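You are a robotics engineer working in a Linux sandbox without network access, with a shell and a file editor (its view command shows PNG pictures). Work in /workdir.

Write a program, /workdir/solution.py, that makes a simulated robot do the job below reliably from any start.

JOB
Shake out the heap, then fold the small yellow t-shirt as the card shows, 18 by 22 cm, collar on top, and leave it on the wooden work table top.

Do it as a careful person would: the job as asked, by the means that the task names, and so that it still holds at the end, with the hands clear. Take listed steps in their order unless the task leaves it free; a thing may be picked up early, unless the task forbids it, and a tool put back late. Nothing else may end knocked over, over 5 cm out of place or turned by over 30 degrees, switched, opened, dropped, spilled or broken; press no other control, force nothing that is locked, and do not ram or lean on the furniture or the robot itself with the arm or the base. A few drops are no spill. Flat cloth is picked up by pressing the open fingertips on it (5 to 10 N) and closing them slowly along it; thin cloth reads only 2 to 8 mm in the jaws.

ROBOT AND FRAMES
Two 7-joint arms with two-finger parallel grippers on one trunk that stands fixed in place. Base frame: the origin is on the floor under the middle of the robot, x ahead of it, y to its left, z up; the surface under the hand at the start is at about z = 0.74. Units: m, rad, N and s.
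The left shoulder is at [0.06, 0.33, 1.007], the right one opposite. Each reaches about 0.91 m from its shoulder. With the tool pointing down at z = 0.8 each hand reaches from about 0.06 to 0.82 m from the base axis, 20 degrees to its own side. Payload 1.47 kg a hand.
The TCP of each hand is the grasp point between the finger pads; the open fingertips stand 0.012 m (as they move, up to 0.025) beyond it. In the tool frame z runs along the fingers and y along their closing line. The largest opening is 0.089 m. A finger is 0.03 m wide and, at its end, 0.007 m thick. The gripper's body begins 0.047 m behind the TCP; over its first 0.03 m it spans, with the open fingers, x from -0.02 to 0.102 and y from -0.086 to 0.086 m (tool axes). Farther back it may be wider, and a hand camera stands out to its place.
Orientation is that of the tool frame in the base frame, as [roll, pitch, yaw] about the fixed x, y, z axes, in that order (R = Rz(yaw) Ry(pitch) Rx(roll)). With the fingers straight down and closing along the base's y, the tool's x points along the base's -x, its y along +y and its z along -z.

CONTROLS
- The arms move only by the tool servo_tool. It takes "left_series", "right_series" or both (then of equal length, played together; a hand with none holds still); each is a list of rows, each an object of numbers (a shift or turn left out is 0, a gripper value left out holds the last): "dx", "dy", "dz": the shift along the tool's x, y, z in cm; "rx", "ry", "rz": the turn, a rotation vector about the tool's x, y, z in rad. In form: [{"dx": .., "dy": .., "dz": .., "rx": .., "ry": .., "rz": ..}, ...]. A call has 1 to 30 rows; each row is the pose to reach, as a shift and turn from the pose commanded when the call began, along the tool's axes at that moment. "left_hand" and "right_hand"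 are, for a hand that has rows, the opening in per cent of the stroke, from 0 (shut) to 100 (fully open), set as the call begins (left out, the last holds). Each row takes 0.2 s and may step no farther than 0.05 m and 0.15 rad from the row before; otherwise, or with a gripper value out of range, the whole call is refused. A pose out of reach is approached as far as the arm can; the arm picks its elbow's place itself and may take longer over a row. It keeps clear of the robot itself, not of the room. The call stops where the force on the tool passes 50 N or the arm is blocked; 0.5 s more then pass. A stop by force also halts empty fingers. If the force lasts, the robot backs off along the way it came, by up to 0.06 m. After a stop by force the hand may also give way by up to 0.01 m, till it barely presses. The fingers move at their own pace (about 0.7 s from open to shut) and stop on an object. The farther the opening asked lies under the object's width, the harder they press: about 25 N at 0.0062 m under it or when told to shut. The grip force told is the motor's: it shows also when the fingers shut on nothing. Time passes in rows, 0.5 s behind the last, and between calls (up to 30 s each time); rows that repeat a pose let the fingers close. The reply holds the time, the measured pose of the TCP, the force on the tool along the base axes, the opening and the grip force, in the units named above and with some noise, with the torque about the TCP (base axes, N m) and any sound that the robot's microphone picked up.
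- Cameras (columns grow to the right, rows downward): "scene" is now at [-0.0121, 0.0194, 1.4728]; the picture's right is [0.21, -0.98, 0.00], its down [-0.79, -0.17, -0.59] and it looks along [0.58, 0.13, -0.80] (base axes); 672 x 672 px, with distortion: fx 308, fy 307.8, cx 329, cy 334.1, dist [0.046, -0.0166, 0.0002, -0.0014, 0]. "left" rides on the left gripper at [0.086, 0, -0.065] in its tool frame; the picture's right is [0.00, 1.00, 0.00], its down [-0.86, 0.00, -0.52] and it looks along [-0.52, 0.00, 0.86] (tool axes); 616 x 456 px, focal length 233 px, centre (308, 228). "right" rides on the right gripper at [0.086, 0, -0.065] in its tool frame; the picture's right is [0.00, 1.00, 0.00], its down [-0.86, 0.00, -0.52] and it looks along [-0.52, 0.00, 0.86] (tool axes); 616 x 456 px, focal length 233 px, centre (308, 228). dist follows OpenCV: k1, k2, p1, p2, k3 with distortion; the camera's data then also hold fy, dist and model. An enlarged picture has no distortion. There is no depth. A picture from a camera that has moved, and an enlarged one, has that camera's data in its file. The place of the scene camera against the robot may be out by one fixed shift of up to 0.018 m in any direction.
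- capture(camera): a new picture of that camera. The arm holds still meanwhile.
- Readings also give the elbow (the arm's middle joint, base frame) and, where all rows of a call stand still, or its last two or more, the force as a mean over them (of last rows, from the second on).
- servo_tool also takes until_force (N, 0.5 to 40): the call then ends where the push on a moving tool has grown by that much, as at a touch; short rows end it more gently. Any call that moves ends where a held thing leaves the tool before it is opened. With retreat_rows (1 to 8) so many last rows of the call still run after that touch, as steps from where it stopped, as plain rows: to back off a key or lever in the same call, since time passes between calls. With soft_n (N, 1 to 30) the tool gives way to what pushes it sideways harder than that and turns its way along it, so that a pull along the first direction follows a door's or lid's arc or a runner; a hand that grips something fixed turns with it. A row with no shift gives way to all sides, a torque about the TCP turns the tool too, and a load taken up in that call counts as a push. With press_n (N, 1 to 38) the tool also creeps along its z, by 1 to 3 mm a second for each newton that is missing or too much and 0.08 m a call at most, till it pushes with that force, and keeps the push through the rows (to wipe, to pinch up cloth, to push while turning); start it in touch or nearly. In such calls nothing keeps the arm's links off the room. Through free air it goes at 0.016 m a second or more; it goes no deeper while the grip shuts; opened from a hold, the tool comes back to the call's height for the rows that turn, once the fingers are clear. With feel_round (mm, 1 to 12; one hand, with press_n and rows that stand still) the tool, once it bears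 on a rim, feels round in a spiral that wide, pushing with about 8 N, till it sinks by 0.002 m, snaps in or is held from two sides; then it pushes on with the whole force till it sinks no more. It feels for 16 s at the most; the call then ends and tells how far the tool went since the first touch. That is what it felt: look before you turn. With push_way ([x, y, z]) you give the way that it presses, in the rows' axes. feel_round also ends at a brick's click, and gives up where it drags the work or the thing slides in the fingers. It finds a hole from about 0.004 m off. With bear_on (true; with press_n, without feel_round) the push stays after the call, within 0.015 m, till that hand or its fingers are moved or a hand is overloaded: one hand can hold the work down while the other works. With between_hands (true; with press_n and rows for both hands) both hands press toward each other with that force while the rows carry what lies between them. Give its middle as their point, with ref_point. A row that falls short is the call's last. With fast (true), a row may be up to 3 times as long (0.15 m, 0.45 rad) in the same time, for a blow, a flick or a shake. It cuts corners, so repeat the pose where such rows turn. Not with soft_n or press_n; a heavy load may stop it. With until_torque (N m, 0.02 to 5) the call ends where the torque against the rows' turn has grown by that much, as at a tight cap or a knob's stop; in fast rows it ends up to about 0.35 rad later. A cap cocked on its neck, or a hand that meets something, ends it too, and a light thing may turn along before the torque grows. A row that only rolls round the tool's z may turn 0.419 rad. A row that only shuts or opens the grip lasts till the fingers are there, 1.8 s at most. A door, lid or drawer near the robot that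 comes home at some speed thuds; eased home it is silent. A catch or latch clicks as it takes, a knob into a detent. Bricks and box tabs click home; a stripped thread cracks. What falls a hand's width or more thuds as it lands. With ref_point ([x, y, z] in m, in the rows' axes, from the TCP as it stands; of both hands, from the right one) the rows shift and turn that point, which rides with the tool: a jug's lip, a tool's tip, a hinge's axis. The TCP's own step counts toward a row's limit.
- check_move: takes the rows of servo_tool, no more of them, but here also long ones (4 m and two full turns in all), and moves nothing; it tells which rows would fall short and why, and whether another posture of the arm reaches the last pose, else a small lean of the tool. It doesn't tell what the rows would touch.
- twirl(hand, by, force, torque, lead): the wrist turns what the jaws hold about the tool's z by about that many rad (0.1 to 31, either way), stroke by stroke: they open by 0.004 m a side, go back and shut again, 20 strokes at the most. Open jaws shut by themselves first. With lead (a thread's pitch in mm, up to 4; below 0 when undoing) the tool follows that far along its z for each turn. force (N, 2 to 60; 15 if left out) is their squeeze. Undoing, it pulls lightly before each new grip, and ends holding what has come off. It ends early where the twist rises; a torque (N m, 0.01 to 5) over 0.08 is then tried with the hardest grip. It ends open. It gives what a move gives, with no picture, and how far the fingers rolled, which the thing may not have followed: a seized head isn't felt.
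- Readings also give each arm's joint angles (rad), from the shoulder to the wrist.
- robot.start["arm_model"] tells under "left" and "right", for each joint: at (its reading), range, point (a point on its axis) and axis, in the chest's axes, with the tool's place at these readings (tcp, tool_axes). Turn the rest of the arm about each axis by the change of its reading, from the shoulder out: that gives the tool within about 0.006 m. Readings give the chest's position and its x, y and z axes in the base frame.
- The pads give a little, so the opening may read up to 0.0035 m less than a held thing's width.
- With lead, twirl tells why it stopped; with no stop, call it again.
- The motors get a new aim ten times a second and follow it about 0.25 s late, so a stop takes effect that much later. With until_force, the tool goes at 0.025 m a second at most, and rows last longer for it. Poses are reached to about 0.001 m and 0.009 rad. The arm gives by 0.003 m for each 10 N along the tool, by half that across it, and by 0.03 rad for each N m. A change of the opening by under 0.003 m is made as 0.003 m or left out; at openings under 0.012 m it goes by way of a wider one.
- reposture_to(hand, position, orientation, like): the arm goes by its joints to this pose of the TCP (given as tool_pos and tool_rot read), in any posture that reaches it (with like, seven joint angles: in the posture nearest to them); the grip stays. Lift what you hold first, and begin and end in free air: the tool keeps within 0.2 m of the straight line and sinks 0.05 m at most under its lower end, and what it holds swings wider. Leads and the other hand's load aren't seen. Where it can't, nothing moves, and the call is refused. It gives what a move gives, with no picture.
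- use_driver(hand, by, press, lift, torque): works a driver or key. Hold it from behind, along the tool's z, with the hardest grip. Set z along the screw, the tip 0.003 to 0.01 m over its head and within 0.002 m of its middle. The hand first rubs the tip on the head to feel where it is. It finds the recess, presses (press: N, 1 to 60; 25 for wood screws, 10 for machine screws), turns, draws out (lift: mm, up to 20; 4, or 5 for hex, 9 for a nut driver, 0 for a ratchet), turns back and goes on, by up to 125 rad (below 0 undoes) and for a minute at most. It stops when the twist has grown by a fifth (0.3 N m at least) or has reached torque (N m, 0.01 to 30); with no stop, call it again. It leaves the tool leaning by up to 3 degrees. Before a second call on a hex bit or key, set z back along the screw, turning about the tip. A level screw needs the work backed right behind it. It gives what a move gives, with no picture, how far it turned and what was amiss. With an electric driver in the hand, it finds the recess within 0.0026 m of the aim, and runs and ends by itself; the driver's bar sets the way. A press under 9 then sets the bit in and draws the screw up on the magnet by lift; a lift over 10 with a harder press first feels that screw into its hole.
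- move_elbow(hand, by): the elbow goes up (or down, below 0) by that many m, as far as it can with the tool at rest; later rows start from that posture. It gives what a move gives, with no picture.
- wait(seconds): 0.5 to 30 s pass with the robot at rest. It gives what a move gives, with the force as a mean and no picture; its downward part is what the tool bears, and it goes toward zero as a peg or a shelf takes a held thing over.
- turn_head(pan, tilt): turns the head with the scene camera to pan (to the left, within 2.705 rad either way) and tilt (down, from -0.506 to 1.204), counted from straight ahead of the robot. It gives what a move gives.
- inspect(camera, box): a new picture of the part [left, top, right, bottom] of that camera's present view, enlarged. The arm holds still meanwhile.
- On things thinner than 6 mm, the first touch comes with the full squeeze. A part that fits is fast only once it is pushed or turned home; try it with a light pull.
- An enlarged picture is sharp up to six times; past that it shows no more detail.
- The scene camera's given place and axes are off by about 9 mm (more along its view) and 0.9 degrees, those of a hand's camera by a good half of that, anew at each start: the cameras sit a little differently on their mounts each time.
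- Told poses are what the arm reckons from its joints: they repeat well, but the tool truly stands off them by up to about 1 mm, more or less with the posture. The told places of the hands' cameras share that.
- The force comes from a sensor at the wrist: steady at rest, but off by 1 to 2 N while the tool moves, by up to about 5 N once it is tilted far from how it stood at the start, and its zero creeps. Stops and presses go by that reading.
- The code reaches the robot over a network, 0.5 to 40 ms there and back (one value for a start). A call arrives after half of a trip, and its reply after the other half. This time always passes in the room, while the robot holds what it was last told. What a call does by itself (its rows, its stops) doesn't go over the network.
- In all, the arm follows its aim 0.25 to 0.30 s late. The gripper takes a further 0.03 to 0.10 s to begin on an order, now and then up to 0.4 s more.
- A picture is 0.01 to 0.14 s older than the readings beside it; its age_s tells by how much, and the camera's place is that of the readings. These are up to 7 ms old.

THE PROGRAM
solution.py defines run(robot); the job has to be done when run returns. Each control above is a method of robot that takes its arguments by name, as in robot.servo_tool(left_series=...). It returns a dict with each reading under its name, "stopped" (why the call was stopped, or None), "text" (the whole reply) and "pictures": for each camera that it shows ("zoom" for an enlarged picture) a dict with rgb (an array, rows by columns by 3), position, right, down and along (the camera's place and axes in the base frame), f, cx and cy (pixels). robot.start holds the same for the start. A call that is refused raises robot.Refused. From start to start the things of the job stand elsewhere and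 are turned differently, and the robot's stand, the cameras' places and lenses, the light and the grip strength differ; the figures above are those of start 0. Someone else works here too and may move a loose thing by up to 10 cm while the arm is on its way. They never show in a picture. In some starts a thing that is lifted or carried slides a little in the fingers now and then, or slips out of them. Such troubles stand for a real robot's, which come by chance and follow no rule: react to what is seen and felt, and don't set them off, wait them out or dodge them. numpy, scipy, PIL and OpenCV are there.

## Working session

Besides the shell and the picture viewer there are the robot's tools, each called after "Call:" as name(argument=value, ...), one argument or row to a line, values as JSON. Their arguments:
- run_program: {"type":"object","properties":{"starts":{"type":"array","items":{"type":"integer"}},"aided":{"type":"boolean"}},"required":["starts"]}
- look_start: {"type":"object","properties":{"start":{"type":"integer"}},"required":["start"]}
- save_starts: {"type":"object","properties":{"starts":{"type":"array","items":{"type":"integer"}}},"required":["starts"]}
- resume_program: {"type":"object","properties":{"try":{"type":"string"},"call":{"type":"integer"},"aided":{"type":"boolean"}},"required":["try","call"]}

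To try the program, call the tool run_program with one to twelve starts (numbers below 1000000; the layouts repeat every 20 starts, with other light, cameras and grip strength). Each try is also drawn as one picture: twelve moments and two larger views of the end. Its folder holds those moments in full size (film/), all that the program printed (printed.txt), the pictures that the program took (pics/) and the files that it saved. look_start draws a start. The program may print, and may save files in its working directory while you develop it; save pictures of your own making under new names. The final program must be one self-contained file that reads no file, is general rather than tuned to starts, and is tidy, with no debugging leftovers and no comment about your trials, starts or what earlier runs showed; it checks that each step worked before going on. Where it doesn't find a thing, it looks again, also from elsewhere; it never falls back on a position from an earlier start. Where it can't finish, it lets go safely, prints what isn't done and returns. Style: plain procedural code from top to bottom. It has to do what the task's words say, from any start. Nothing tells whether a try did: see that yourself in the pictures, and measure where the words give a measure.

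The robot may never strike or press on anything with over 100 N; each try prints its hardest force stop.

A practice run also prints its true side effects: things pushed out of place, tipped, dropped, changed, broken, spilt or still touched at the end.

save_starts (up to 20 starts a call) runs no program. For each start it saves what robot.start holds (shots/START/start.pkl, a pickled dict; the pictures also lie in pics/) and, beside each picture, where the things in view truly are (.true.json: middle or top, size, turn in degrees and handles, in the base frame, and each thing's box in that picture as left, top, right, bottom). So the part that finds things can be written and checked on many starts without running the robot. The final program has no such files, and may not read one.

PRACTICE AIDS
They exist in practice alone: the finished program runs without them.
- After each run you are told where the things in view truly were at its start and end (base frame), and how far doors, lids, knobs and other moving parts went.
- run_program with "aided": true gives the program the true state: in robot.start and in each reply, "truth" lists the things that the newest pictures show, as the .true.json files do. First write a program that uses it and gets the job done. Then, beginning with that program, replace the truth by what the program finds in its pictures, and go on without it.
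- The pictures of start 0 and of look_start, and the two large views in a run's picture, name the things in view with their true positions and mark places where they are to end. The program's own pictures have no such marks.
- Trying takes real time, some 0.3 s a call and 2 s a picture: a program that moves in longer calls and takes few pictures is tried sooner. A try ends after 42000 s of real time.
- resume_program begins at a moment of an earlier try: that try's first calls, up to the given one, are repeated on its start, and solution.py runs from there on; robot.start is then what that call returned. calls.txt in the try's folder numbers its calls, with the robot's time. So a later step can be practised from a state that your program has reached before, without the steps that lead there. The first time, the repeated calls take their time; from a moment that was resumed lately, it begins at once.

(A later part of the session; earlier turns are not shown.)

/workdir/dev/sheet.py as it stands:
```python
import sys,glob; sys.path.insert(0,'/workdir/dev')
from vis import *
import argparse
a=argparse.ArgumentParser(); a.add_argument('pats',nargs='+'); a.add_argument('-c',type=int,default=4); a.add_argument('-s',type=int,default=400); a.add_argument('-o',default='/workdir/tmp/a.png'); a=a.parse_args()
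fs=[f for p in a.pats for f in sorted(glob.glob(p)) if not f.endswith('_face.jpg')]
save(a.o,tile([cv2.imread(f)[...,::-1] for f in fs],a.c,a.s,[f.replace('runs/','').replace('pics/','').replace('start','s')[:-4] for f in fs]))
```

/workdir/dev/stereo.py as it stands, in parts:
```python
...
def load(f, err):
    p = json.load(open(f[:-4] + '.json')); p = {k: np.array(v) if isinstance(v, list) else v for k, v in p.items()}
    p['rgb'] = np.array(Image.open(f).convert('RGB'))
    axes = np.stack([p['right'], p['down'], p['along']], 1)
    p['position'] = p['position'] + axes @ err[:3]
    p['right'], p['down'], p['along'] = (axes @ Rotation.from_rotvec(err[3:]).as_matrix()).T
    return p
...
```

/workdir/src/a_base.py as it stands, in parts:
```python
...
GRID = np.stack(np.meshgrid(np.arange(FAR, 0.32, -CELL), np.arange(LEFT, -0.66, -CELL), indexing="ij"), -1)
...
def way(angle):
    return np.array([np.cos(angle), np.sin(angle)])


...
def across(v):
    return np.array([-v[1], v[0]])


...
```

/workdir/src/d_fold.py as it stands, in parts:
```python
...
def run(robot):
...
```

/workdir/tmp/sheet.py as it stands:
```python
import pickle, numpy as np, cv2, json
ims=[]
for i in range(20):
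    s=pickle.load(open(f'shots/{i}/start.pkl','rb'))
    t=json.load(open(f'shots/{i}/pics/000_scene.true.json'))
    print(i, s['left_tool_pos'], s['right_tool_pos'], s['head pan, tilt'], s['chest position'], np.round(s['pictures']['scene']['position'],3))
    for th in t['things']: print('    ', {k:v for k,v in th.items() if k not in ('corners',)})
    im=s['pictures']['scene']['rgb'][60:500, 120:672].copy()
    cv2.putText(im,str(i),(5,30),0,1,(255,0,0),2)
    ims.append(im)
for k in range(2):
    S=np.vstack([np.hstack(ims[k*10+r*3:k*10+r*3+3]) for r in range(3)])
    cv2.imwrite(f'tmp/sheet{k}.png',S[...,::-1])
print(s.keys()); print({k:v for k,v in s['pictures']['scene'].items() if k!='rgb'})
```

Call:
run_program(
  starts=[44,45,46,47,48,49,50,51,52,53,54,55],
  aided=true,
)

```text
start 44: the program ran to its end; ended at 270 s after 166 calls; force stops 0; side effects: none; picture: runs/022_start44/film.png
truly, at the start (base frame, m): wooden work table top top [0.805, -0.105, 0.74], turned -90.0 degrees; small yellow t-shirt middle [0.579, 0.152, 0.774], its own corners (two of the hem, then the upper outer ends) [[0.648, 0.152, 0.742], [0.591, 0.152, 0.741], [0.55, 0.246, 0.741], [0.638, 0.07, 0.745]], the middle of its top edge [0.488, 0.157, 0.741], 21% lying open
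truly, at the end (base frame, m): wooden work table top top [0.805, -0.105, 0.74], turned -90.0 degrees; small yellow t-shirt middle [0.625, -0.006, 0.751], its own corners (two of the hem, then the upper outer ends) [[0.541, -0.003, 0.754], [0.534, 0.029, 0.75], [0.591, -0.049, 0.749], [0.612, 0.047, 0.755]], the middle of its top edge [0.524, 0.017, 0.744], 25% lying open; water bottle middle [0.6, 0.61, 0.906], turned 90.0 degrees; fish oil capsule middle [0.32, 0.613, 0.81], turned 2.0 degrees; fish oil capsule middle [0.32, 0.633, 0.81], turned 2.0 degrees; pill dish middle [0.32, 0.63, 0.81], turned 0.0 degrees; fish oil capsule middle [0.32, 0.653, 0.81], turned 2.0 degrees
The folded shirt measures 17.7 by 22.1 cm.
The shirt is folded.

start 45: the program ran to its end; ended at 400 s after 235 calls; force stops 0; side effects: none; picture: runs/022_start45/film.png
truly, at the start (base frame, m): wooden work table top top [0.805, -0.105, 0.74], turned -90.0 degrees; small yellow t-shirt middle [0.591, 0.158, 0.774], its own corners (two of the hem, then the upper outer ends) [[0.522, 0.158, 0.742], [0.579, 0.158, 0.741], [0.62, 0.064, 0.741], [0.532, 0.24, 0.745]], the middle of its top edge [0.682, 0.153, 0.741], 20% lying open; lid middle [0.6, 0.61, 1.01], turned 90.0 degrees; water bottle middle [0.6, 0.61, 0.906], turned 90.0 degrees
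truly, at the end (base frame, m): wooden work table top top [0.805, -0.105, 0.74], turned -90.0 degrees; small yellow t-shirt middle [0.636, -0.003, 0.751], its own corners (two of the hem, then the upper outer ends) [[0.529, -0.034, 0.757], [0.532, 0.01, 0.752], [0.606, -0.07, 0.751], [0.637, 0.039, 0.753]], the middle of its top edge [0.542, -0.024, 0.75], 26% lying open; lid middle [0.6, 0.61, 1.01], turned 90.0 degrees; water bottle middle [0.6, 0.61, 0.906], turned 90.0 degrees; fish oil capsule middle [0.32, 0.613, 0.81], turned 2.0 degrees; fish oil capsule middle [0.32, 0.633, 0.81], turned 2.0 degrees; pill dish middle [0.32, 0.63, 0.81], turned 0.0 degrees; fish oil capsule middle [0.32, 0.653, 0.81], turned 2.0 degrees
truly, parts that move: evening pill organizer monday lid turns from 0 (shut) to 110 (open) degrees: -0 at the start, -0 to -0 on the way, -0 at the end
The folded shirt measures 17.3 by 21.4 cm.
The shirt is folded.

start 46: the program ran to its end; ended at 243 s after 153 calls; force stops 0; side effects: none; picture: runs/022_start46/film.png
truly, at the start (base frame, m): wooden work table top top [0.805, -0.105, 0.74], turned -90.0 degrees; small yellow t-shirt middle [0.591, 0.158, 0.774], its own corners (two of the hem, then the upper outer ends) [[0.522, 0.158, 0.742], [0.579, 0.158, 0.741], [0.62, 0.064, 0.741], [0.532, 0.24, 0.745]], the middle of its top edge [0.682, 0.153, 0.741], 20% lying open
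truly, at the end (base frame, m): wooden work table top top [0.805, -0.105, 0.74], turned -90.0 degrees; small yellow t-shirt middle [0.638, 0.033, 0.75], its own corners (two of the hem, then the upper outer ends) [[0.542, -0.021, 0.751], [0.53, 0.07, 0.751], [0.606, -0.003, 0.749], [0.616, 0.085, 0.753]], the middle of its top edge [0.543, 0.006, 0.748], 27% lying open; lid middle [0.6, 0.61, 1.01], turned 90.0 degrees; water bottle middle [0.6, 0.61, 0.906], turned 90.0 degrees; fish oil capsule middle [0.32, 0.613, 0.81], turned 2.0 degrees; fish oil capsule middle [0.32, 0.633, 0.81], turned 2.0 degrees; pill dish middle [0.32, 0.63, 0.81], turned 0.0 degrees; fish oil capsule middle [0.32, 0.653, 0.81], turned 2.0 degrees; evening pill organizer tuesday lid middle [0.396, 0.775, 0.826], turned to -0.0 degrees (shut 0.0, open 110.0)
truly, parts that move: evening pill organizer tuesday lid turns from 0 (shut) to 110 (open) degrees: -0 at the start, -0 to -0 on the way, -0 at the end
The folded shirt measures 18.6 by 21.2 cm.
Not done: its size is off

start 47: the program ran to its end; ended at 275 s after 164 calls; force stops 0; side effects: none; picture: runs/022_start47/film.png
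truly, at the start (base frame, m): wooden work table top top [0.805, -0.105, 0.74], turned -90.0 degrees; small yellow t-shirt middle [0.579, 0.152, 0.774], its own corners (two of the hem, then the upper outer ends) [[0.648, 0.152, 0.742], [0.591, 0.152, 0.741], [0.55, 0.246, 0.741], [0.638, 0.07, 0.745]], the middle of its top edge [0.488, 0.157, 0.741], 21% lying open
truly, at the end (base frame, m): wooden work table top top [0.805, -0.105, 0.74], turned -90.0 degrees; small yellow t-shirt middle [0.624, 0.0, 0.751], its own corners (two of the hem, then the upper outer ends) [[0.527, -0.016, 0.748], [0.517, 0.034, 0.749], [0.603, -0.043, 0.75], [0.625, 0.01, 0.751]], the middle of its top edge [0.532, -0.015, 0.751], 26% lying open; lid middle [0.6, 0.61, 1.01], turned 90.0 degrees; water bottle middle [0.6, 0.61, 0.906], turned 90.0 degrees; fish oil capsule middle [0.32, 0.613, 0.81], turned 2.0 degrees; fish oil capsule middle [0.32, 0.633, 0.81], turned 2.0 degrees; pill dish middle [0.32, 0.63, 0.81], turned 0.0 degrees; fish oil capsule middle [0.32, 0.653, 0.81], turned 2.0 degrees
The folded shirt measures 18.9 by 21.3 cm.
Not done: its collar side does not lie smoothly on top

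start 48: the program ran to its end; ended at 294 s after 180 calls; force stops 0; side effects: none; picture: runs/022_start48/film.png
truly, at the start (base frame, m): wooden work table top top [0.805, -0.105, 0.74], turned -90.0 degrees; small yellow t-shirt middle [0.591, 0.158, 0.774], its own corners (two of the hem, then the upper outer ends) [[0.522, 0.158, 0.742], [0.579, 0.158, 0.741], [0.62, 0.064, 0.741], [0.532, 0.24, 0.745]], the middle of its top edge [0.682, 0.153, 0.741], 20% lying open
truly, at the end (base frame, m): wooden work table top top [0.805, -0.105, 0.74], turned -90.0 degrees; small yellow t-shirt middle [0.633, 0.011, 0.752], its own corners (two of the hem, then the upper outer ends) [[0.541, 0.002, 0.749], [0.538, 0.035, 0.751], [0.613, -0.028, 0.753], [0.612, 0.059, 0.76]], the middle of its top edge [0.548, 0.016, 0.747], 25% lying open; water bottle middle [0.6, 0.61, 0.906], turned 90.0 degrees; fish oil capsule middle [0.32, 0.613, 0.81], turned 2.0 degrees; fish oil capsule middle [0.32, 0.633, 0.81], turned 2.0 degrees; pill dish middle [0.32, 0.63, 0.81], turned 0.0 degrees; fish oil capsule middle [0.32, 0.653, 0.81], turned 2.0 degrees
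truly, parts that move: evening pill organizer tuesday lid turns from 0 (shut) to 110 (open) degrees: -0 at the start, -0 to -0 on the way, -0 at the end; evening pill organizer monday lid turns from 0 (shut) to 110 (open) degrees: -0 at the start, -0 to -0 on the way, -0 at the end; evening pill organizer wednesday lid turns from 0 (shut) to 110 (open) degrees: -0 at the start, -0 to -0 on the way, -0 at the end
The folded shirt measures 17.9 by 21.4 cm.
The shirt is folded.

start 49: the program ran to its end; ended at 256 s after 161 calls; force stops 0; side effects: none; picture: runs/022_start49/film.png
truly, at the start (base frame, m): wooden work table top top [0.805, -0.105, 0.74], turned -90.0 degrees; small yellow t-shirt middle [0.591, 0.158, 0.774], its own corners (two of the hem, then the upper outer ends) [[0.522, 0.158, 0.742], [0.579, 0.158, 0.741], [0.62, 0.064, 0.741], [0.532, 0.24, 0.745]], the middle of its top edge [0.682, 0.153, 0.741], 20% lying open; lid middle [0.6, 0.61, 1.01], turned 90.0 degrees; water bottle middle [0.6, 0.61, 0.906], turned 90.0 degrees
truly, at the end (base frame, m): wooden work table top top [0.805, -0.105, 0.74], turned -90.0 degrees; small yellow t-shirt middle [0.638, 0.0, 0.751], its own corners (two of the hem, then the upper outer ends) [[0.543, -0.048, 0.755], [0.541, -0.012, 0.749], [0.621, -0.064, 0.751], [0.623, 0.044, 0.758]], the middle of its top edge [0.547, -0.035, 0.75], 26% lying open; lid middle [0.6, 0.61, 1.01], turned 90.0 degrees; water bottle middle [0.6, 0.61, 0.906], turned 90.0 degrees; fish oil capsule middle [0.32, 0.613, 0.81], turned 2.0 degrees; fish oil capsule middle [0.32, 0.633, 0.81], turned 2.0 degrees; pill dish middle [0.32, 0.63, 0.81], turned 0.0 degrees; fish oil capsule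 middle [0.32, 0.653, 0.81], turned 2.0 degrees; evening pill organizer tuesday lid middle [0.396, 0.775, 0.826], turned to -0.0 degrees (shut 0.0, open 110.0); evening pill organizer monday lid middle [0.431, 0.775, 0.826], turned to -0.0 degrees (shut 0.0, open 110.0)
truly, parts that move: evening pill organizer tuesday lid turns from 0 (shut) to 110 (open) degrees: -0 at the start, -0 to -0 on the way, -0 at the end; evening pill organizer monday lid turns from 0 (shut) to 110 (open) degrees: -0 at the start, -0 to -0 on the way, -0 at the end
The folded shirt measures 18.9 by 21.8 cm.
The shirt is folded.

start 50: the program ran to its end; ended at 339 s after 211 calls; force stops 0; side effects: none; picture: runs/022_start50/film.png
truly, at the start (base frame, m): wooden work table top top [0.805, -0.105, 0.74], turned -90.0 degrees; small yellow t-shirt middle [0.591, 0.158, 0.774], its own corners (two of the hem, then the upper outer ends) [[0.522, 0.158, 0.742], [0.579, 0.158, 0.741], [0.62, 0.064, 0.741], [0.532, 0.24, 0.745]], the middle of its top edge [0.682, 0.153, 0.741], 20% lying open; lid middle [0.6, 0.61, 1.01], turned 90.0 degrees; water bottle middle [0.6, 0.61, 0.906], turned 90.0 degrees
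truly, at the end (base frame, m): wooden work table top top [0.805, -0.105, 0.74], turned -90.0 degrees; small yellow t-shirt middle [0.631, -0.011, 0.751], its own corners (two of the hem, then the upper outer ends) [[0.53, -0.055, 0.752], [0.521, -0.015, 0.752], [0.604, -0.007, 0.747], [0.658, -0.04, 0.755]], the middle of its top edge [0.543, -0.043, 0.75], 27% lying open; lid middle [0.6, 0.61, 1.01], turned 90.0 degrees; water bottle middle [0.6, 0.61, 0.906], turned 90.0 degrees; fish oil capsule middle [0.32, 0.613, 0.81], turned 2.0 degrees; fish oil capsule middle [0.32, 0.633, 0.81], turned 2.0 degrees; pill dish middle [0.32, 0.63, 0.81], turned 0.0 degrees; fish oil capsule middle [0.32, 0.653, 0.81], turned 2.0 degrees; evening pill organizer tuesday lid middle [0.396, 0.775, 0.826], turned to -0.0 degrees (shut 0.0, open 110.0)
truly, parts that move: evening pill organizer tuesday lid turns from 0 (shut) to 110 (open) degrees: -0 at the start, -0 to -0 on the way, -0 at the end; evening pill organizer monday lid turns from 0 (shut) to 110 (open) degrees: -0 at the start, -0 to -0 on the way, -0 at the end; evening pill organizer wednesday lid turns from 0 (shut) to 110 (open) degrees: -0 at the start, -0 to -0 on the way, -0 at the end
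The folded shirt measures 18.1 by 22.1 cm.
The shirt is folded.

start 51: the program ran to its end; ended at 221 s after 136 calls; force stops 0; side effects: none; picture: runs/022_start51/film.png
truly, at the start (base frame, m): wooden work table top top [0.805, -0.105, 0.74], turned -90.0 degrees; small yellow t-shirt middle [0.579, 0.152, 0.774], its own corners (two of the hem, then the upper outer ends) [[0.648, 0.152, 0.742], [0.591, 0.152, 0.741], [0.55, 0.246, 0.741], [0.638, 0.07, 0.745]], the middle of its top edge [0.488, 0.157, 0.741], 21% lying open
truly, at the end (base frame, m): wooden work table top top [0.805, -0.105, 0.74], turned -90.0 degrees; small yellow t-shirt middle [0.626, -0.001, 0.751], its own corners (two of the hem, then the upper outer ends) [[0.533, -0.027, 0.753], [0.532, 0.0, 0.752], [0.593, -0.075, 0.75], [0.6, 0.051, 0.754]], the middle of its top edge [0.528, 0.013, 0.76], 24% lying open; lid middle [0.6, 0.61, 1.01], turned 90.0 degrees; water bottle middle [0.6, 0.61, 0.906], turned 90.0 degrees; fish oil capsule middle [0.32, 0.613, 0.81], turned 2.0 degrees; fish oil capsule middle [0.32, 0.633, 0.81], turned 2.0 degrees; pill dish middle [0.32, 0.63, 0.81], turned 0.0 degrees; fish oil capsule middle [0.32, 0.653, 0.81], turned 2.0 degrees; evening pill organizer tuesday lid middle [0.396, 0.775, 0.826], turned to -0.0 degrees (shut 0.0, open 110.0); evening pill organizer monday lid middle [0.431, 0.775, 0.826], turned to -0.0 degrees (shut 0.0, open 110.0); evening pill organizer wednesday lid middle [0.36, 0.775, 0.826], turned to -0.0 degrees (shut 0.0, open 110.0)
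truly, parts that move: evening pill organizer tuesday lid turns from 0 (shut) to 110 (open) degrees: -0 at the start, -0 to -0 on the way, -0 at the end; evening pill organizer monday lid turns from 0 (shut) to 110 (open) degrees: -0 at the start, -0 to -0 on the way, -0 at the end; evening pill organizer wednesday lid turns from 0 (shut) to 110 (open) degrees: -0 at the start, -0 to -0 on the way, -0 at the end
The folded shirt measures 17.6 by 21.8 cm.
The shirt is folded.

start 52: the program ran to its end; ended at 297 s after 188 calls; force stops 0; side effects: none; picture: runs/022_start52/film.png
truly, at the start (base frame, m): wooden work table top top [0.805, -0.105, 0.74], turned -90.0 degrees; small yellow t-shirt middle [0.579, 0.152, 0.774], its own corners (two of the hem, then the upper outer ends) [[0.648, 0.152, 0.742], [0.591, 0.152, 0.741], [0.55, 0.246, 0.741], [0.638, 0.07, 0.745]], the middle of its top edge [0.488, 0.157, 0.741], 21% lying open
truly, at the end (base frame, m): wooden work table top top [0.805, -0.105, 0.74], turned -90.0 degrees; small yellow t-shirt middle [0.634, 0.015, 0.752], its own corners (two of the hem, then the upper outer ends) [[0.531, -0.018, 0.75], [0.545, 0.035, 0.749], [0.601, -0.046, 0.749], [0.616, 0.073, 0.759]], the middle of its top edge [0.531, -0.015, 0.753], 25% lying open; lid middle [0.6, 0.61, 1.01], turned 90.0 degrees; water bottle middle [0.6, 0.61, 0.906], turned 90.0 degrees; fish oil capsule middle [0.32, 0.613, 0.81], turned 2.0 degrees; fish oil capsule middle [0.32, 0.633, 0.81], turned 2.0 degrees; pill dish middle [0.32, 0.63, 0.81], turned 0.0 degrees; fish oil capsule middle [0.32, 0.653, 0.81], turned 2.0 degrees; evening pill organizer tuesday lid middle [0.396, 0.775, 0.826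], turned to -0.0 degrees (shut 0.0, open 110.0); evening pill organizer monday lid middle [0.431, 0.775, 0.826], turned to -0.0 degrees (shut 0.0, open 110.0)
truly, parts that move: evening pill organizer tuesday lid turns from 0 (shut) to 110 (open) degrees: -0 at the start, -0 to -0 on the way, -0 at the end; evening pill organizer monday lid turns from 0 (shut) to 110 (open) degrees: -0 at the start, -0 to -0 on the way, -0 at the end; evening pill organizer wednesday lid turns from 0 (shut) to 110 (open) degrees: -0 at the start, -0 to -0 on the way, -0 at the end
The folded shirt measures 17.4 by 21.4 cm.
The shirt is folded.

start 53: the program ran to its end; ended at 280 s after 167 calls; force stops 0; side effects: none; picture: runs/022_start53/film.png
truly, at the start (base frame, m): wooden work table top top [0.805, -0.105, 0.74], turned -90.0 degrees; small yellow t-shirt middle [0.579, 0.152, 0.774], its own corners (two of the hem, then the upper outer ends) [[0.648, 0.152, 0.742], [0.591, 0.152, 0.741], [0.55, 0.246, 0.741], [0.638, 0.07, 0.745]], the middle of its top edge [0.488, 0.157, 0.741], 21% lying open
truly, at the end (base frame, m): wooden work table top top [0.805, -0.105, 0.74], turned -90.0 degrees; small yellow t-shirt middle [0.635, -0.017, 0.751], its own corners (two of the hem, then the upper outer ends) [[0.534, -0.037, 0.748], [0.536, 0.001, 0.747], [0.605, -0.076, 0.749], [0.605, 0.029, 0.753]], the middle of its top edge [0.539, -0.005, 0.748], 25% lying open; lid middle [0.6, 0.61, 1.01], turned 90.0 degrees; water bottle middle [0.6, 0.61, 0.906], turned 90.0 degrees; fish oil capsule middle [0.32, 0.613, 0.81], turned 2.0 degrees; fish oil capsule middle [0.32, 0.633, 0.81], turned 2.0 degrees; pill dish middle [0.32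, 0.63, 0.81], turned 0.0 degrees; fish oil capsule middle [0.32, 0.653, 0.81], turned 2.0 degrees; evening pill organizer tuesday lid middle [0.396, 0.775, 0.826], turned to -0.0 degrees (shut 0.0, open 110.0)
truly, parts that move: evening pill organizer tuesday lid turns from 0 (shut) to 110 (open) degrees: -0 at the start, -0 to -0 on the way, -0 at the end; evening pill organizer monday lid turns from 0 (shut) to 110 (open) degrees: -0 at the start, -0 to -0 on the way, -0 at the end; evening pill organizer wednesday lid turns from 0 (shut) to 110 (open) degrees: -0 at the start, -0 to -0 on the way, -0 at the end
The folded shirt measures 17.9 by 21.1 cm.
The shirt is folded.

start 54: the program ran to its end; ended at 295 s after 183 calls; force stops 0; side effects: none; picture: runs/022_start54/film.png
truly, at the start (base frame, m): wooden work table top top [0.805, -0.105, 0.74], turned -90.0 degrees; small yellow t-shirt middle [0.591, 0.158, 0.774], its own corners (two of the hem, then the upper outer ends) [[0.522, 0.158, 0.742], [0.579, 0.158, 0.741], [0.62, 0.064, 0.741], [0.532, 0.24, 0.745]], the middle of its top edge [0.682, 0.153, 0.741], 20% lying open
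truly, at the end (base frame, m): wooden work table top top [0.805, -0.105, 0.74], turned -90.0 degrees; small yellow t-shirt middle [0.587, 0.01, 0.751], its own corners (two of the hem, then the upper outer ends) [[0.492, 0.003, 0.751], [0.497, 0.054, 0.75], [0.557, -0.041, 0.75], [0.573, 0.055, 0.76]], the middle of its top edge [0.48, 0.016, 0.748], 25% lying open; water bottle middle [0.6, 0.61, 0.906], turned 90.0 degrees; fish oil capsule middle [0.32, 0.613, 0.81], turned 2.0 degrees; fish oil capsule middle [0.32, 0.633, 0.81], turned 2.0 degrees; pill dish middle [0.32, 0.63, 0.81], turned 0.0 degrees; fish oil capsule middle [0.32, 0.653, 0.81], turned 2.0 degrees
truly, parts that move: evening pill organizer monday lid turns from 0 (shut) to 110 (open) degrees: -0 at the start, -0 to -0 on the way, -0 at the end
The folded shirt measures 18.0 by 21.3 cm.
Not done: its collar side does not lie smoothly on top

start 55: the program ran to its end; ended at 274 s after 168 calls; force stops 0; side effects: none; picture: runs/022_start55/film.png
truly, at the start (base frame, m): wooden work table top top [0.805, -0.105, 0.74], turned -90.0 degrees; small yellow t-shirt middle [0.579, 0.152, 0.774], its own corners (two of the hem, then the upper outer ends) [[0.648, 0.152, 0.742], [0.591, 0.152, 0.741], [0.55, 0.246, 0.741], [0.638, 0.07, 0.745]], the middle of its top edge [0.488, 0.157, 0.741], 21% lying open
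truly, at the end (base frame, m): wooden work table top top [0.805, -0.105, 0.74], turned -90.0 degrees; small yellow t-shirt middle [0.638, -0.01, 0.751], its own corners (two of the hem, then the upper outer ends) [[0.552, -0.02, 0.753], [0.533, 0.027, 0.753], [0.609, -0.063, 0.75], [0.61, 0.034, 0.759]], the middle of its top edge [0.53, -0.026, 0.744], 26% lying open; water bottle middle [0.6, 0.61, 0.906], turned 90.0 degrees; fish oil capsule middle [0.32, 0.613, 0.81], turned 2.0 degrees; fish oil capsule middle [0.32, 0.633, 0.81], turned 2.0 degrees; pill dish middle [0.32, 0.63, 0.81], turned 0.0 degrees; fish oil capsule middle [0.32, 0.653, 0.81], turned 2.0 degrees; evening pill organizer tuesday lid middle [0.396, 0.775, 0.826], turned to -0.0 degrees (shut 0.0, open 110.0); evening pill organizer monday lid middle [0.431, 0.775, 0.826], turned to -0.0 degrees (shut 0.0, open 110.0)
truly, parts that move: evening pill organizer tuesday lid turns from 0 (shut) to 110 (open) degrees: -0 at the start, -0 to -0 on the way, -0 at the end; evening pill organizer monday lid turns from 0 (shut) to 110 (open) degrees: -0 at the start, -0 to -0 on the way, -0 at the end
The folded shirt measures 18.3 by 22.3 cm.
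The shirt is folded.
```

```bash
cd /workdir; python3 - <<'E'
import glob,subprocess
fs=[]
for s in range(44,56):
    d='runs/022_start%d/'%s
    g=lambda n:sorted(glob.glob(d+'d*_%s.jpg'%n))
    fs+=[g('three')[-1],g('four')[-1],g('five')[-1],g('end')[-1]]
subprocess.run(['python3','dev/sheet.py',*fs,'-c','8','-s','250'])
E
for d in runs/022_*; do echo "$d: $(awk '/^     T/{match($0,/top [0-9.]+/); t=substr($0,RSTART+4,RLENGTH-4); last=t} /^## /{printf "%s=%s ", $2, last}' $d/log.txt)"; grep "END\|VARIANT\|FAULT\|TROUBLE\|MISSED\|REFUSED\|NO HEAD" $d/log.txt | cut -c1-120; done
```

```text
runs/022_start44: flat=0.761 one=0.77 two=0.77 three=0.777 four=0.8 five=0.776 end=0.769 
   VARIANT 0.04 0.035
   END widths [0.18, 0.174] length 0.221 stray 0.002 skew 0.002 rosette [0.145, -0.011]
runs/022_start45: flat=0.761 one=0.767 two=0.774 two=0.772 three=0.781 four=0.788 five=0.776 end=0.769 
MISSED
   VARIANT 0.04 0.07
   END widths [0.171, 0.174] length 0.214 stray 0.002 skew 0.002 rosette [0.162, -0.003]
runs/022_start46: flat=0.758 one=0.772 two=0.772 three=0.786 four=0.783 five=0.778 end=0.771 
FAULT the first side lies askew
   VARIANT 0.022 0.035
   END widths [0.2, 0.172] length 0.212 stray 0.002 skew 0.005 rosette [0.14, -0.018]
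runs/022_start47: flat=0.768 one=0.768 two=0.785 three=0.787 four=0.786 five=0.776 end=0.77 
   VARIANT 0.04 0.07
   END widths [0.193, 0.185] length 0.213 stray 0.002 skew 0.003 rosette [0.124, -0.011]
runs/022_start48: flat=0.762 one=0.769 two=0.769 three=0.787 four=0.786 five=0.781 end=0.772 
   VARIANT 0.04 0.035
   END widths [0.174, 0.184] length 0.214 stray 0.002 skew 0.006 rosette [0.134, -0.0]
runs/022_start49: flat=0.757 one=0.774 two=0.774 three=0.777 four=0.786 five=0.787 end=0.771 
   VARIANT 0.022 0.07
   END widths [0.19, 0.188] length 0.218 stray 0.002 skew 0.003 rosette [0.154, -0.001]
runs/022_start50: flat=0.766 one=0.781 two=0.782 two=0.781 three=0.784 four=0.779 five=0.775 end=0.771 
MISSED
   VARIANT 0.04 0.07
   END widths [0.181, 0.182] length 0.221 stray 0.002 skew 0.005 rosette [0.158, -0.013]
runs/022_start51: flat=0.766 one=0.763 two=0.775 three=0.782 four=0.811 five=0.779 end=0.768 
   VARIANT 0.04 0.035
   END widths [0.176, 0.176] length 0.218 stray 0.002 skew 0.004 rosette [0.133, 0.003]
runs/022_start52: flat=0.76 one=0.762 two=0.767 three=0.776 four=0.782 five=0.778 end=0.77 
   VARIANT 0.04 0.07
   END widths [0.18, 0.168] length 0.214 stray 0.005 skew 0.006 rosette [0.144, -0.008]
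runs/022_start53: flat=0.759 one=0.776 two=0.775 three=0.786 four=0.796 five=0.773 end=0.769 
   VARIANT 0.04 0.035
   END widths [0.184, 0.175] length 0.211 stray 0.003 skew 0.006 rosette [0.142, 0.0]
runs/022_start54: flat=0.764 one=0.772 two=0.772 three=0.785 four=0.791 five=0.778 end=0.777 
FAULT a sleeve sticks out
   VARIANT 0.022 0.035
   END widths [0.18, 0.181] length 0.213 stray 0.002 skew 0.008 rosette [0.123, -0.016]
runs/022_start55: flat=0.761 one=0.768 two=0.768 three=0.778 four=0.779 five=0.778 end=0.772 
   VARIANT 0.04 0.035
   END widths [0.191, 0.175] length 0.223 stray 0.002 skew 0.005 rosette [0.143, -0.015]
```

View /workdir/tmp/a.png

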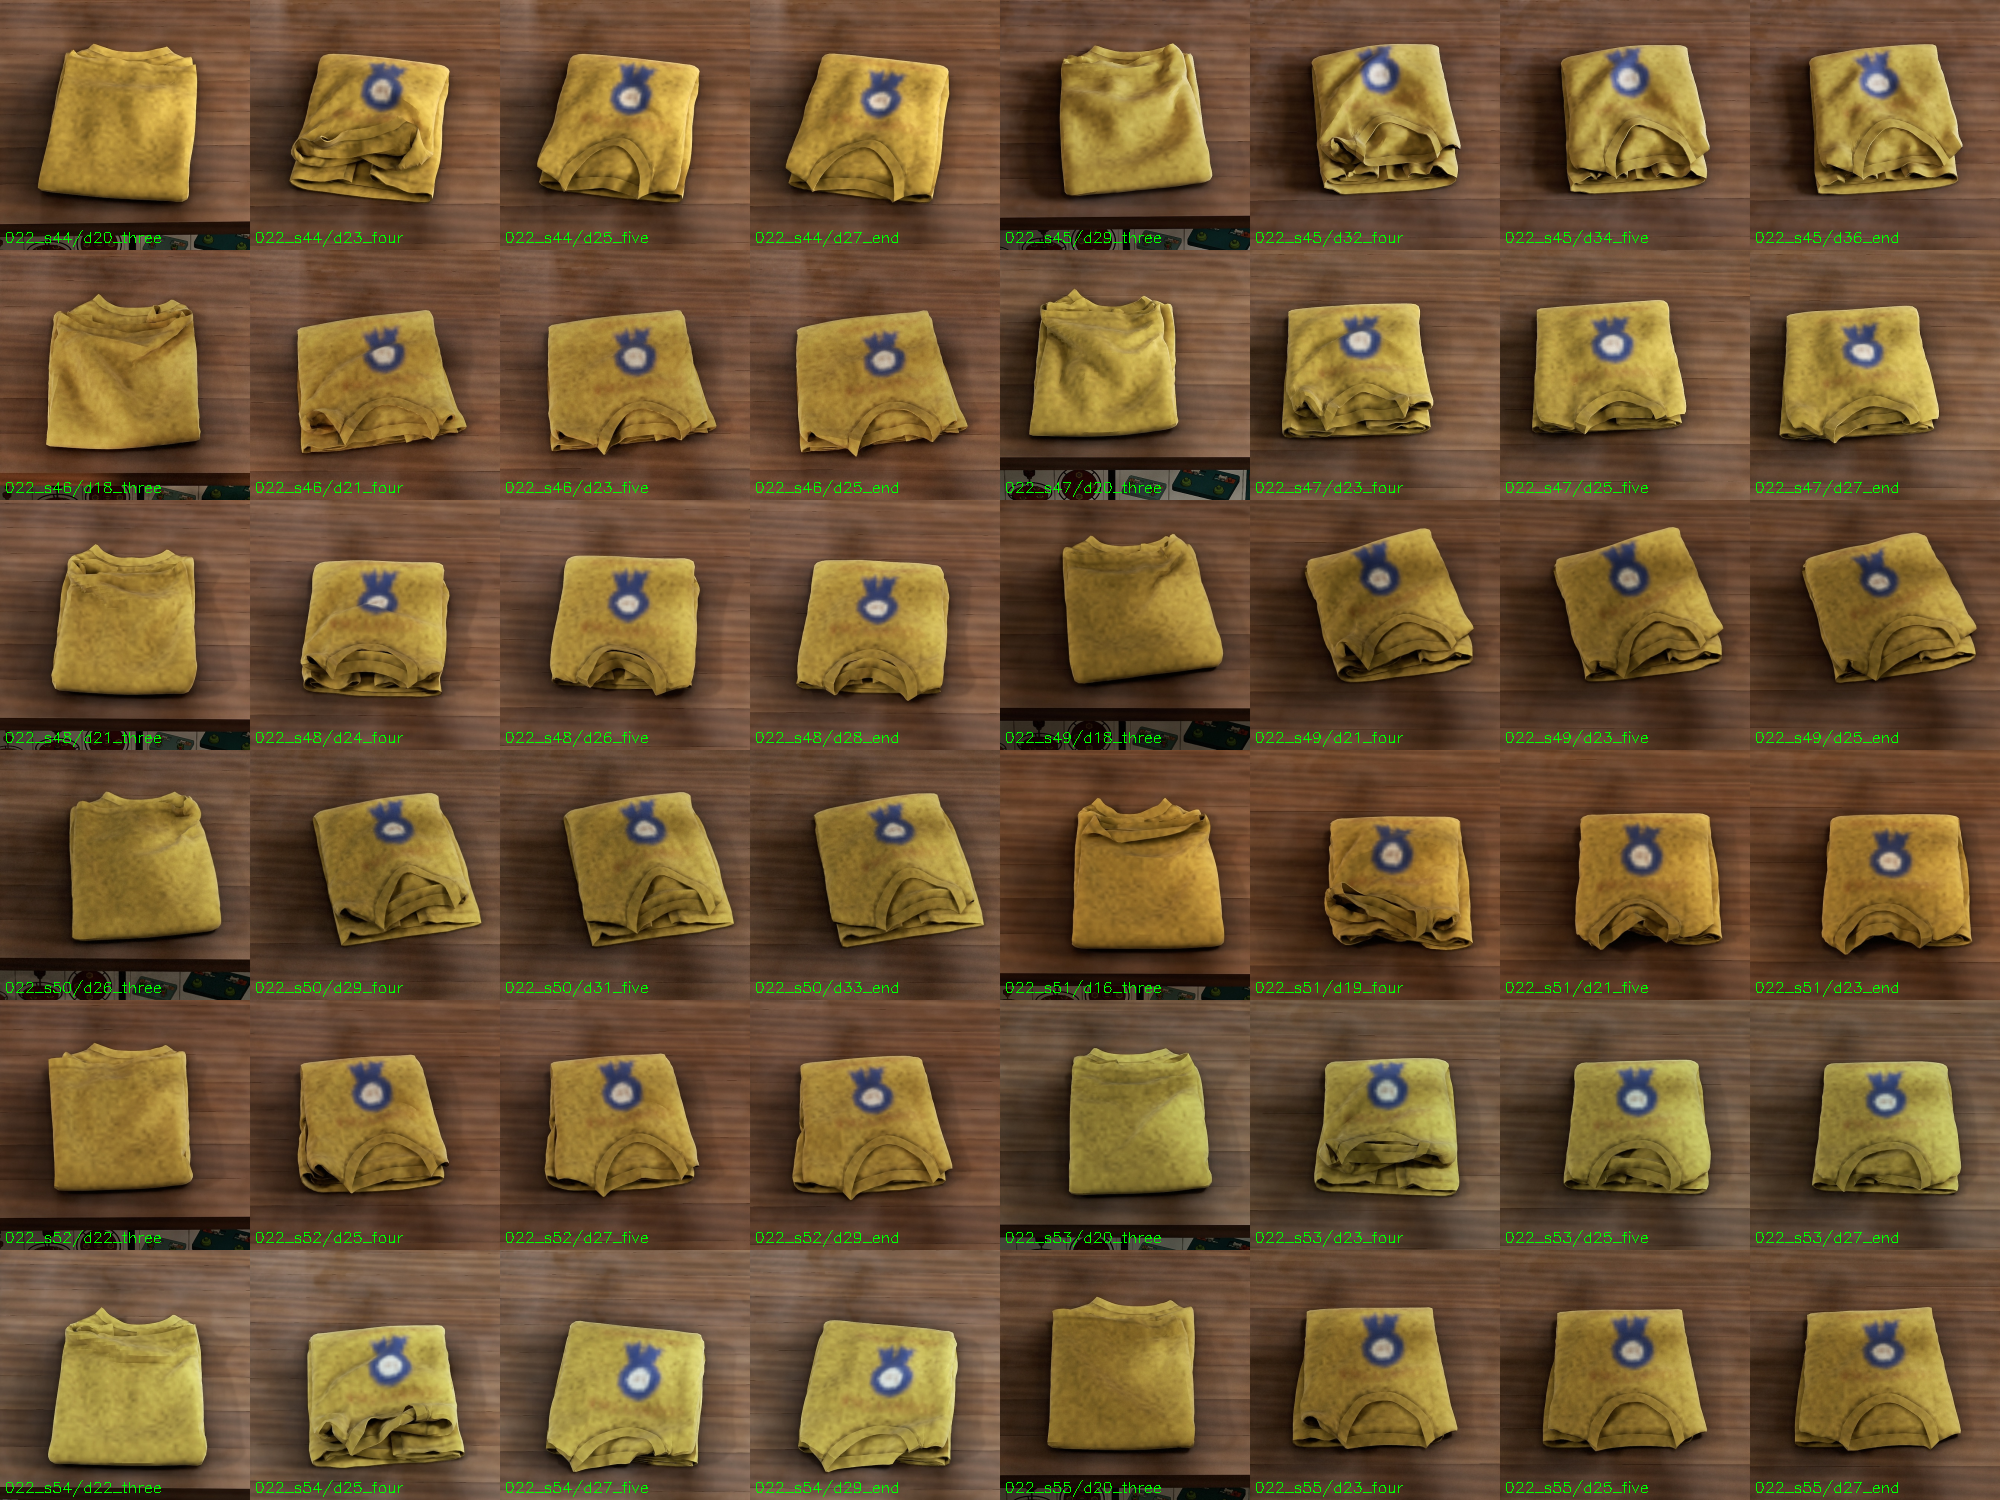

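```bash
cd /workdir; cat > tmp/t13.py <<'E'
import sys,glob,numpy as np,cv2
exec(open('/workdir/src/a_base.py').read())
for d in sorted(glob.glob('/workdir/runs/%s_*'%sys.argv[1])):
    o=[d[-7:]]
    for n in ('three','five','end'):
        f=sorted(glob.glob(d+'/m*_%s.npz'%n))
        if not f: continue
        z=np.load(f[-1]); P=z['outline']
        (cx,cy),(a,b),ang=cv2.minAreaRect((P*1000).astype(np.float32)); a+=2;b+=2
        A=z['mask'].sum()*4
        w,l=sorted((a,b))
        th=np.radians(ang); Q=(GRID[z['mask']]*1000-(cx,cy))@np.array([way(th),across(way(th))]).T
        lo,hi=np.percentile(Q,(3,97),axis=0); core=(hi-lo)/0.94; mid=(hi+lo)/2
        out=np.max(np.maximum(Q.max(0)-mid,mid-Q.min(0))+1-core/2)
        o.append('%s %3.0f x %3.0f fill %.2f core %3.0f x %3.0f out %2.0f |'%(n,w,l,A/a/b,*sorted(core),out))
    print(*o)
E
python3 tmp/t13.py 022; python3 - <<'E'
import glob,subprocess
fs=[]
for s in range(44,56):
    d='runs/022_start%d/'%s
    g=lambda n:sorted(glob.glob(d+'d*_%s.jpg'%n))
    fs+=[g('end')[-1]]
subprocess.run(['python3','dev/sheet.py',*fs,'-c','4','-s','480'])
E
```

```text
start44 three 190 x 240 fill 0.91 core 183 x 229 out  9 | five 179 x 219 fill 0.92 core 173 x 209 out  8 | end 182 x 222 fill 0.92 core 175 x 211 out  8 |
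start45 three 180 x 230 fill 0.90 core 173 x 215 out 11 | five 177 x 212 fill 0.90 core 168 x 205 out  7 | end 180 x 215 fill 0.93 core 172 x 210 out  6 |
start46 three 182 x 238 fill 0.92 core 177 x 226 out 10 | five 193 x 208 fill 0.89 core 182 x 196 out  8 | end 195 x 213 fill 0.89 core 182 x 202 out  7 |
start47 three 185 x 228 fill 0.90 core 179 x 211 out 14 | five 193 x 214 fill 0.91 core 186 x 200 out 11 | end 194 x 212 fill 0.91 core 187 x 201 out  9 |
start48 three 179 x 237 fill 0.91 core 172 x 223 out 11 | five 184 x 213 fill 0.91 core 177 x 201 out  7 | end 184 x 215 fill 0.92 core 177 x 205 out  7 |
start49 three 187 x 234 fill 0.90 core 181 x 216 out 13 | five 191 x 212 fill 0.91 core 183 x 202 out  7 | end 192 x 217 fill 0.93 core 185 x 209 out  6 |
start50 three 187 x 237 fill 0.90 core 181 x 221 out 11 | five 181 x 215 fill 0.94 core 175 x 209 out  3 | end 184 x 221 fill 0.95 core 178 x 215 out  3 |
start51 three 188 x 232 fill 0.90 core 181 x 217 out 12 | five 184 x 214 fill 0.89 core 175 x 201 out 11 | end 180 x 219 fill 0.92 core 175 x 206 out 11 |
start52 three 188 x 238 fill 0.88 core 174 x 226 out 12 | five 185 x 210 fill 0.90 core 172 x 201 out  7 | end 188 x 213 fill 0.89 core 173 x 206 out 11 |
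start53 three 182 x 232 fill 0.91 core 175 x 221 out  7 | five 182 x 211 fill 0.91 core 175 x 200 out  7 | end 182 x 210 fill 0.94 core 177 x 202 out  7 |
start54 three 184 x 228 fill 0.91 core 177 x 215 out 11 | five 187 x 212 fill 0.88 core 179 x 196 out 13 | end 185 x 215 fill 0.91 core 178 x 202 out 10 |
start55 three 188 x 239 fill 0.91 core 180 x 227 out 10 | five 186 x 219 fill 0.91 core 180 x 206 out 11 | end 188 x 224 fill 0.90 core 181 x 209 out 13 |
```

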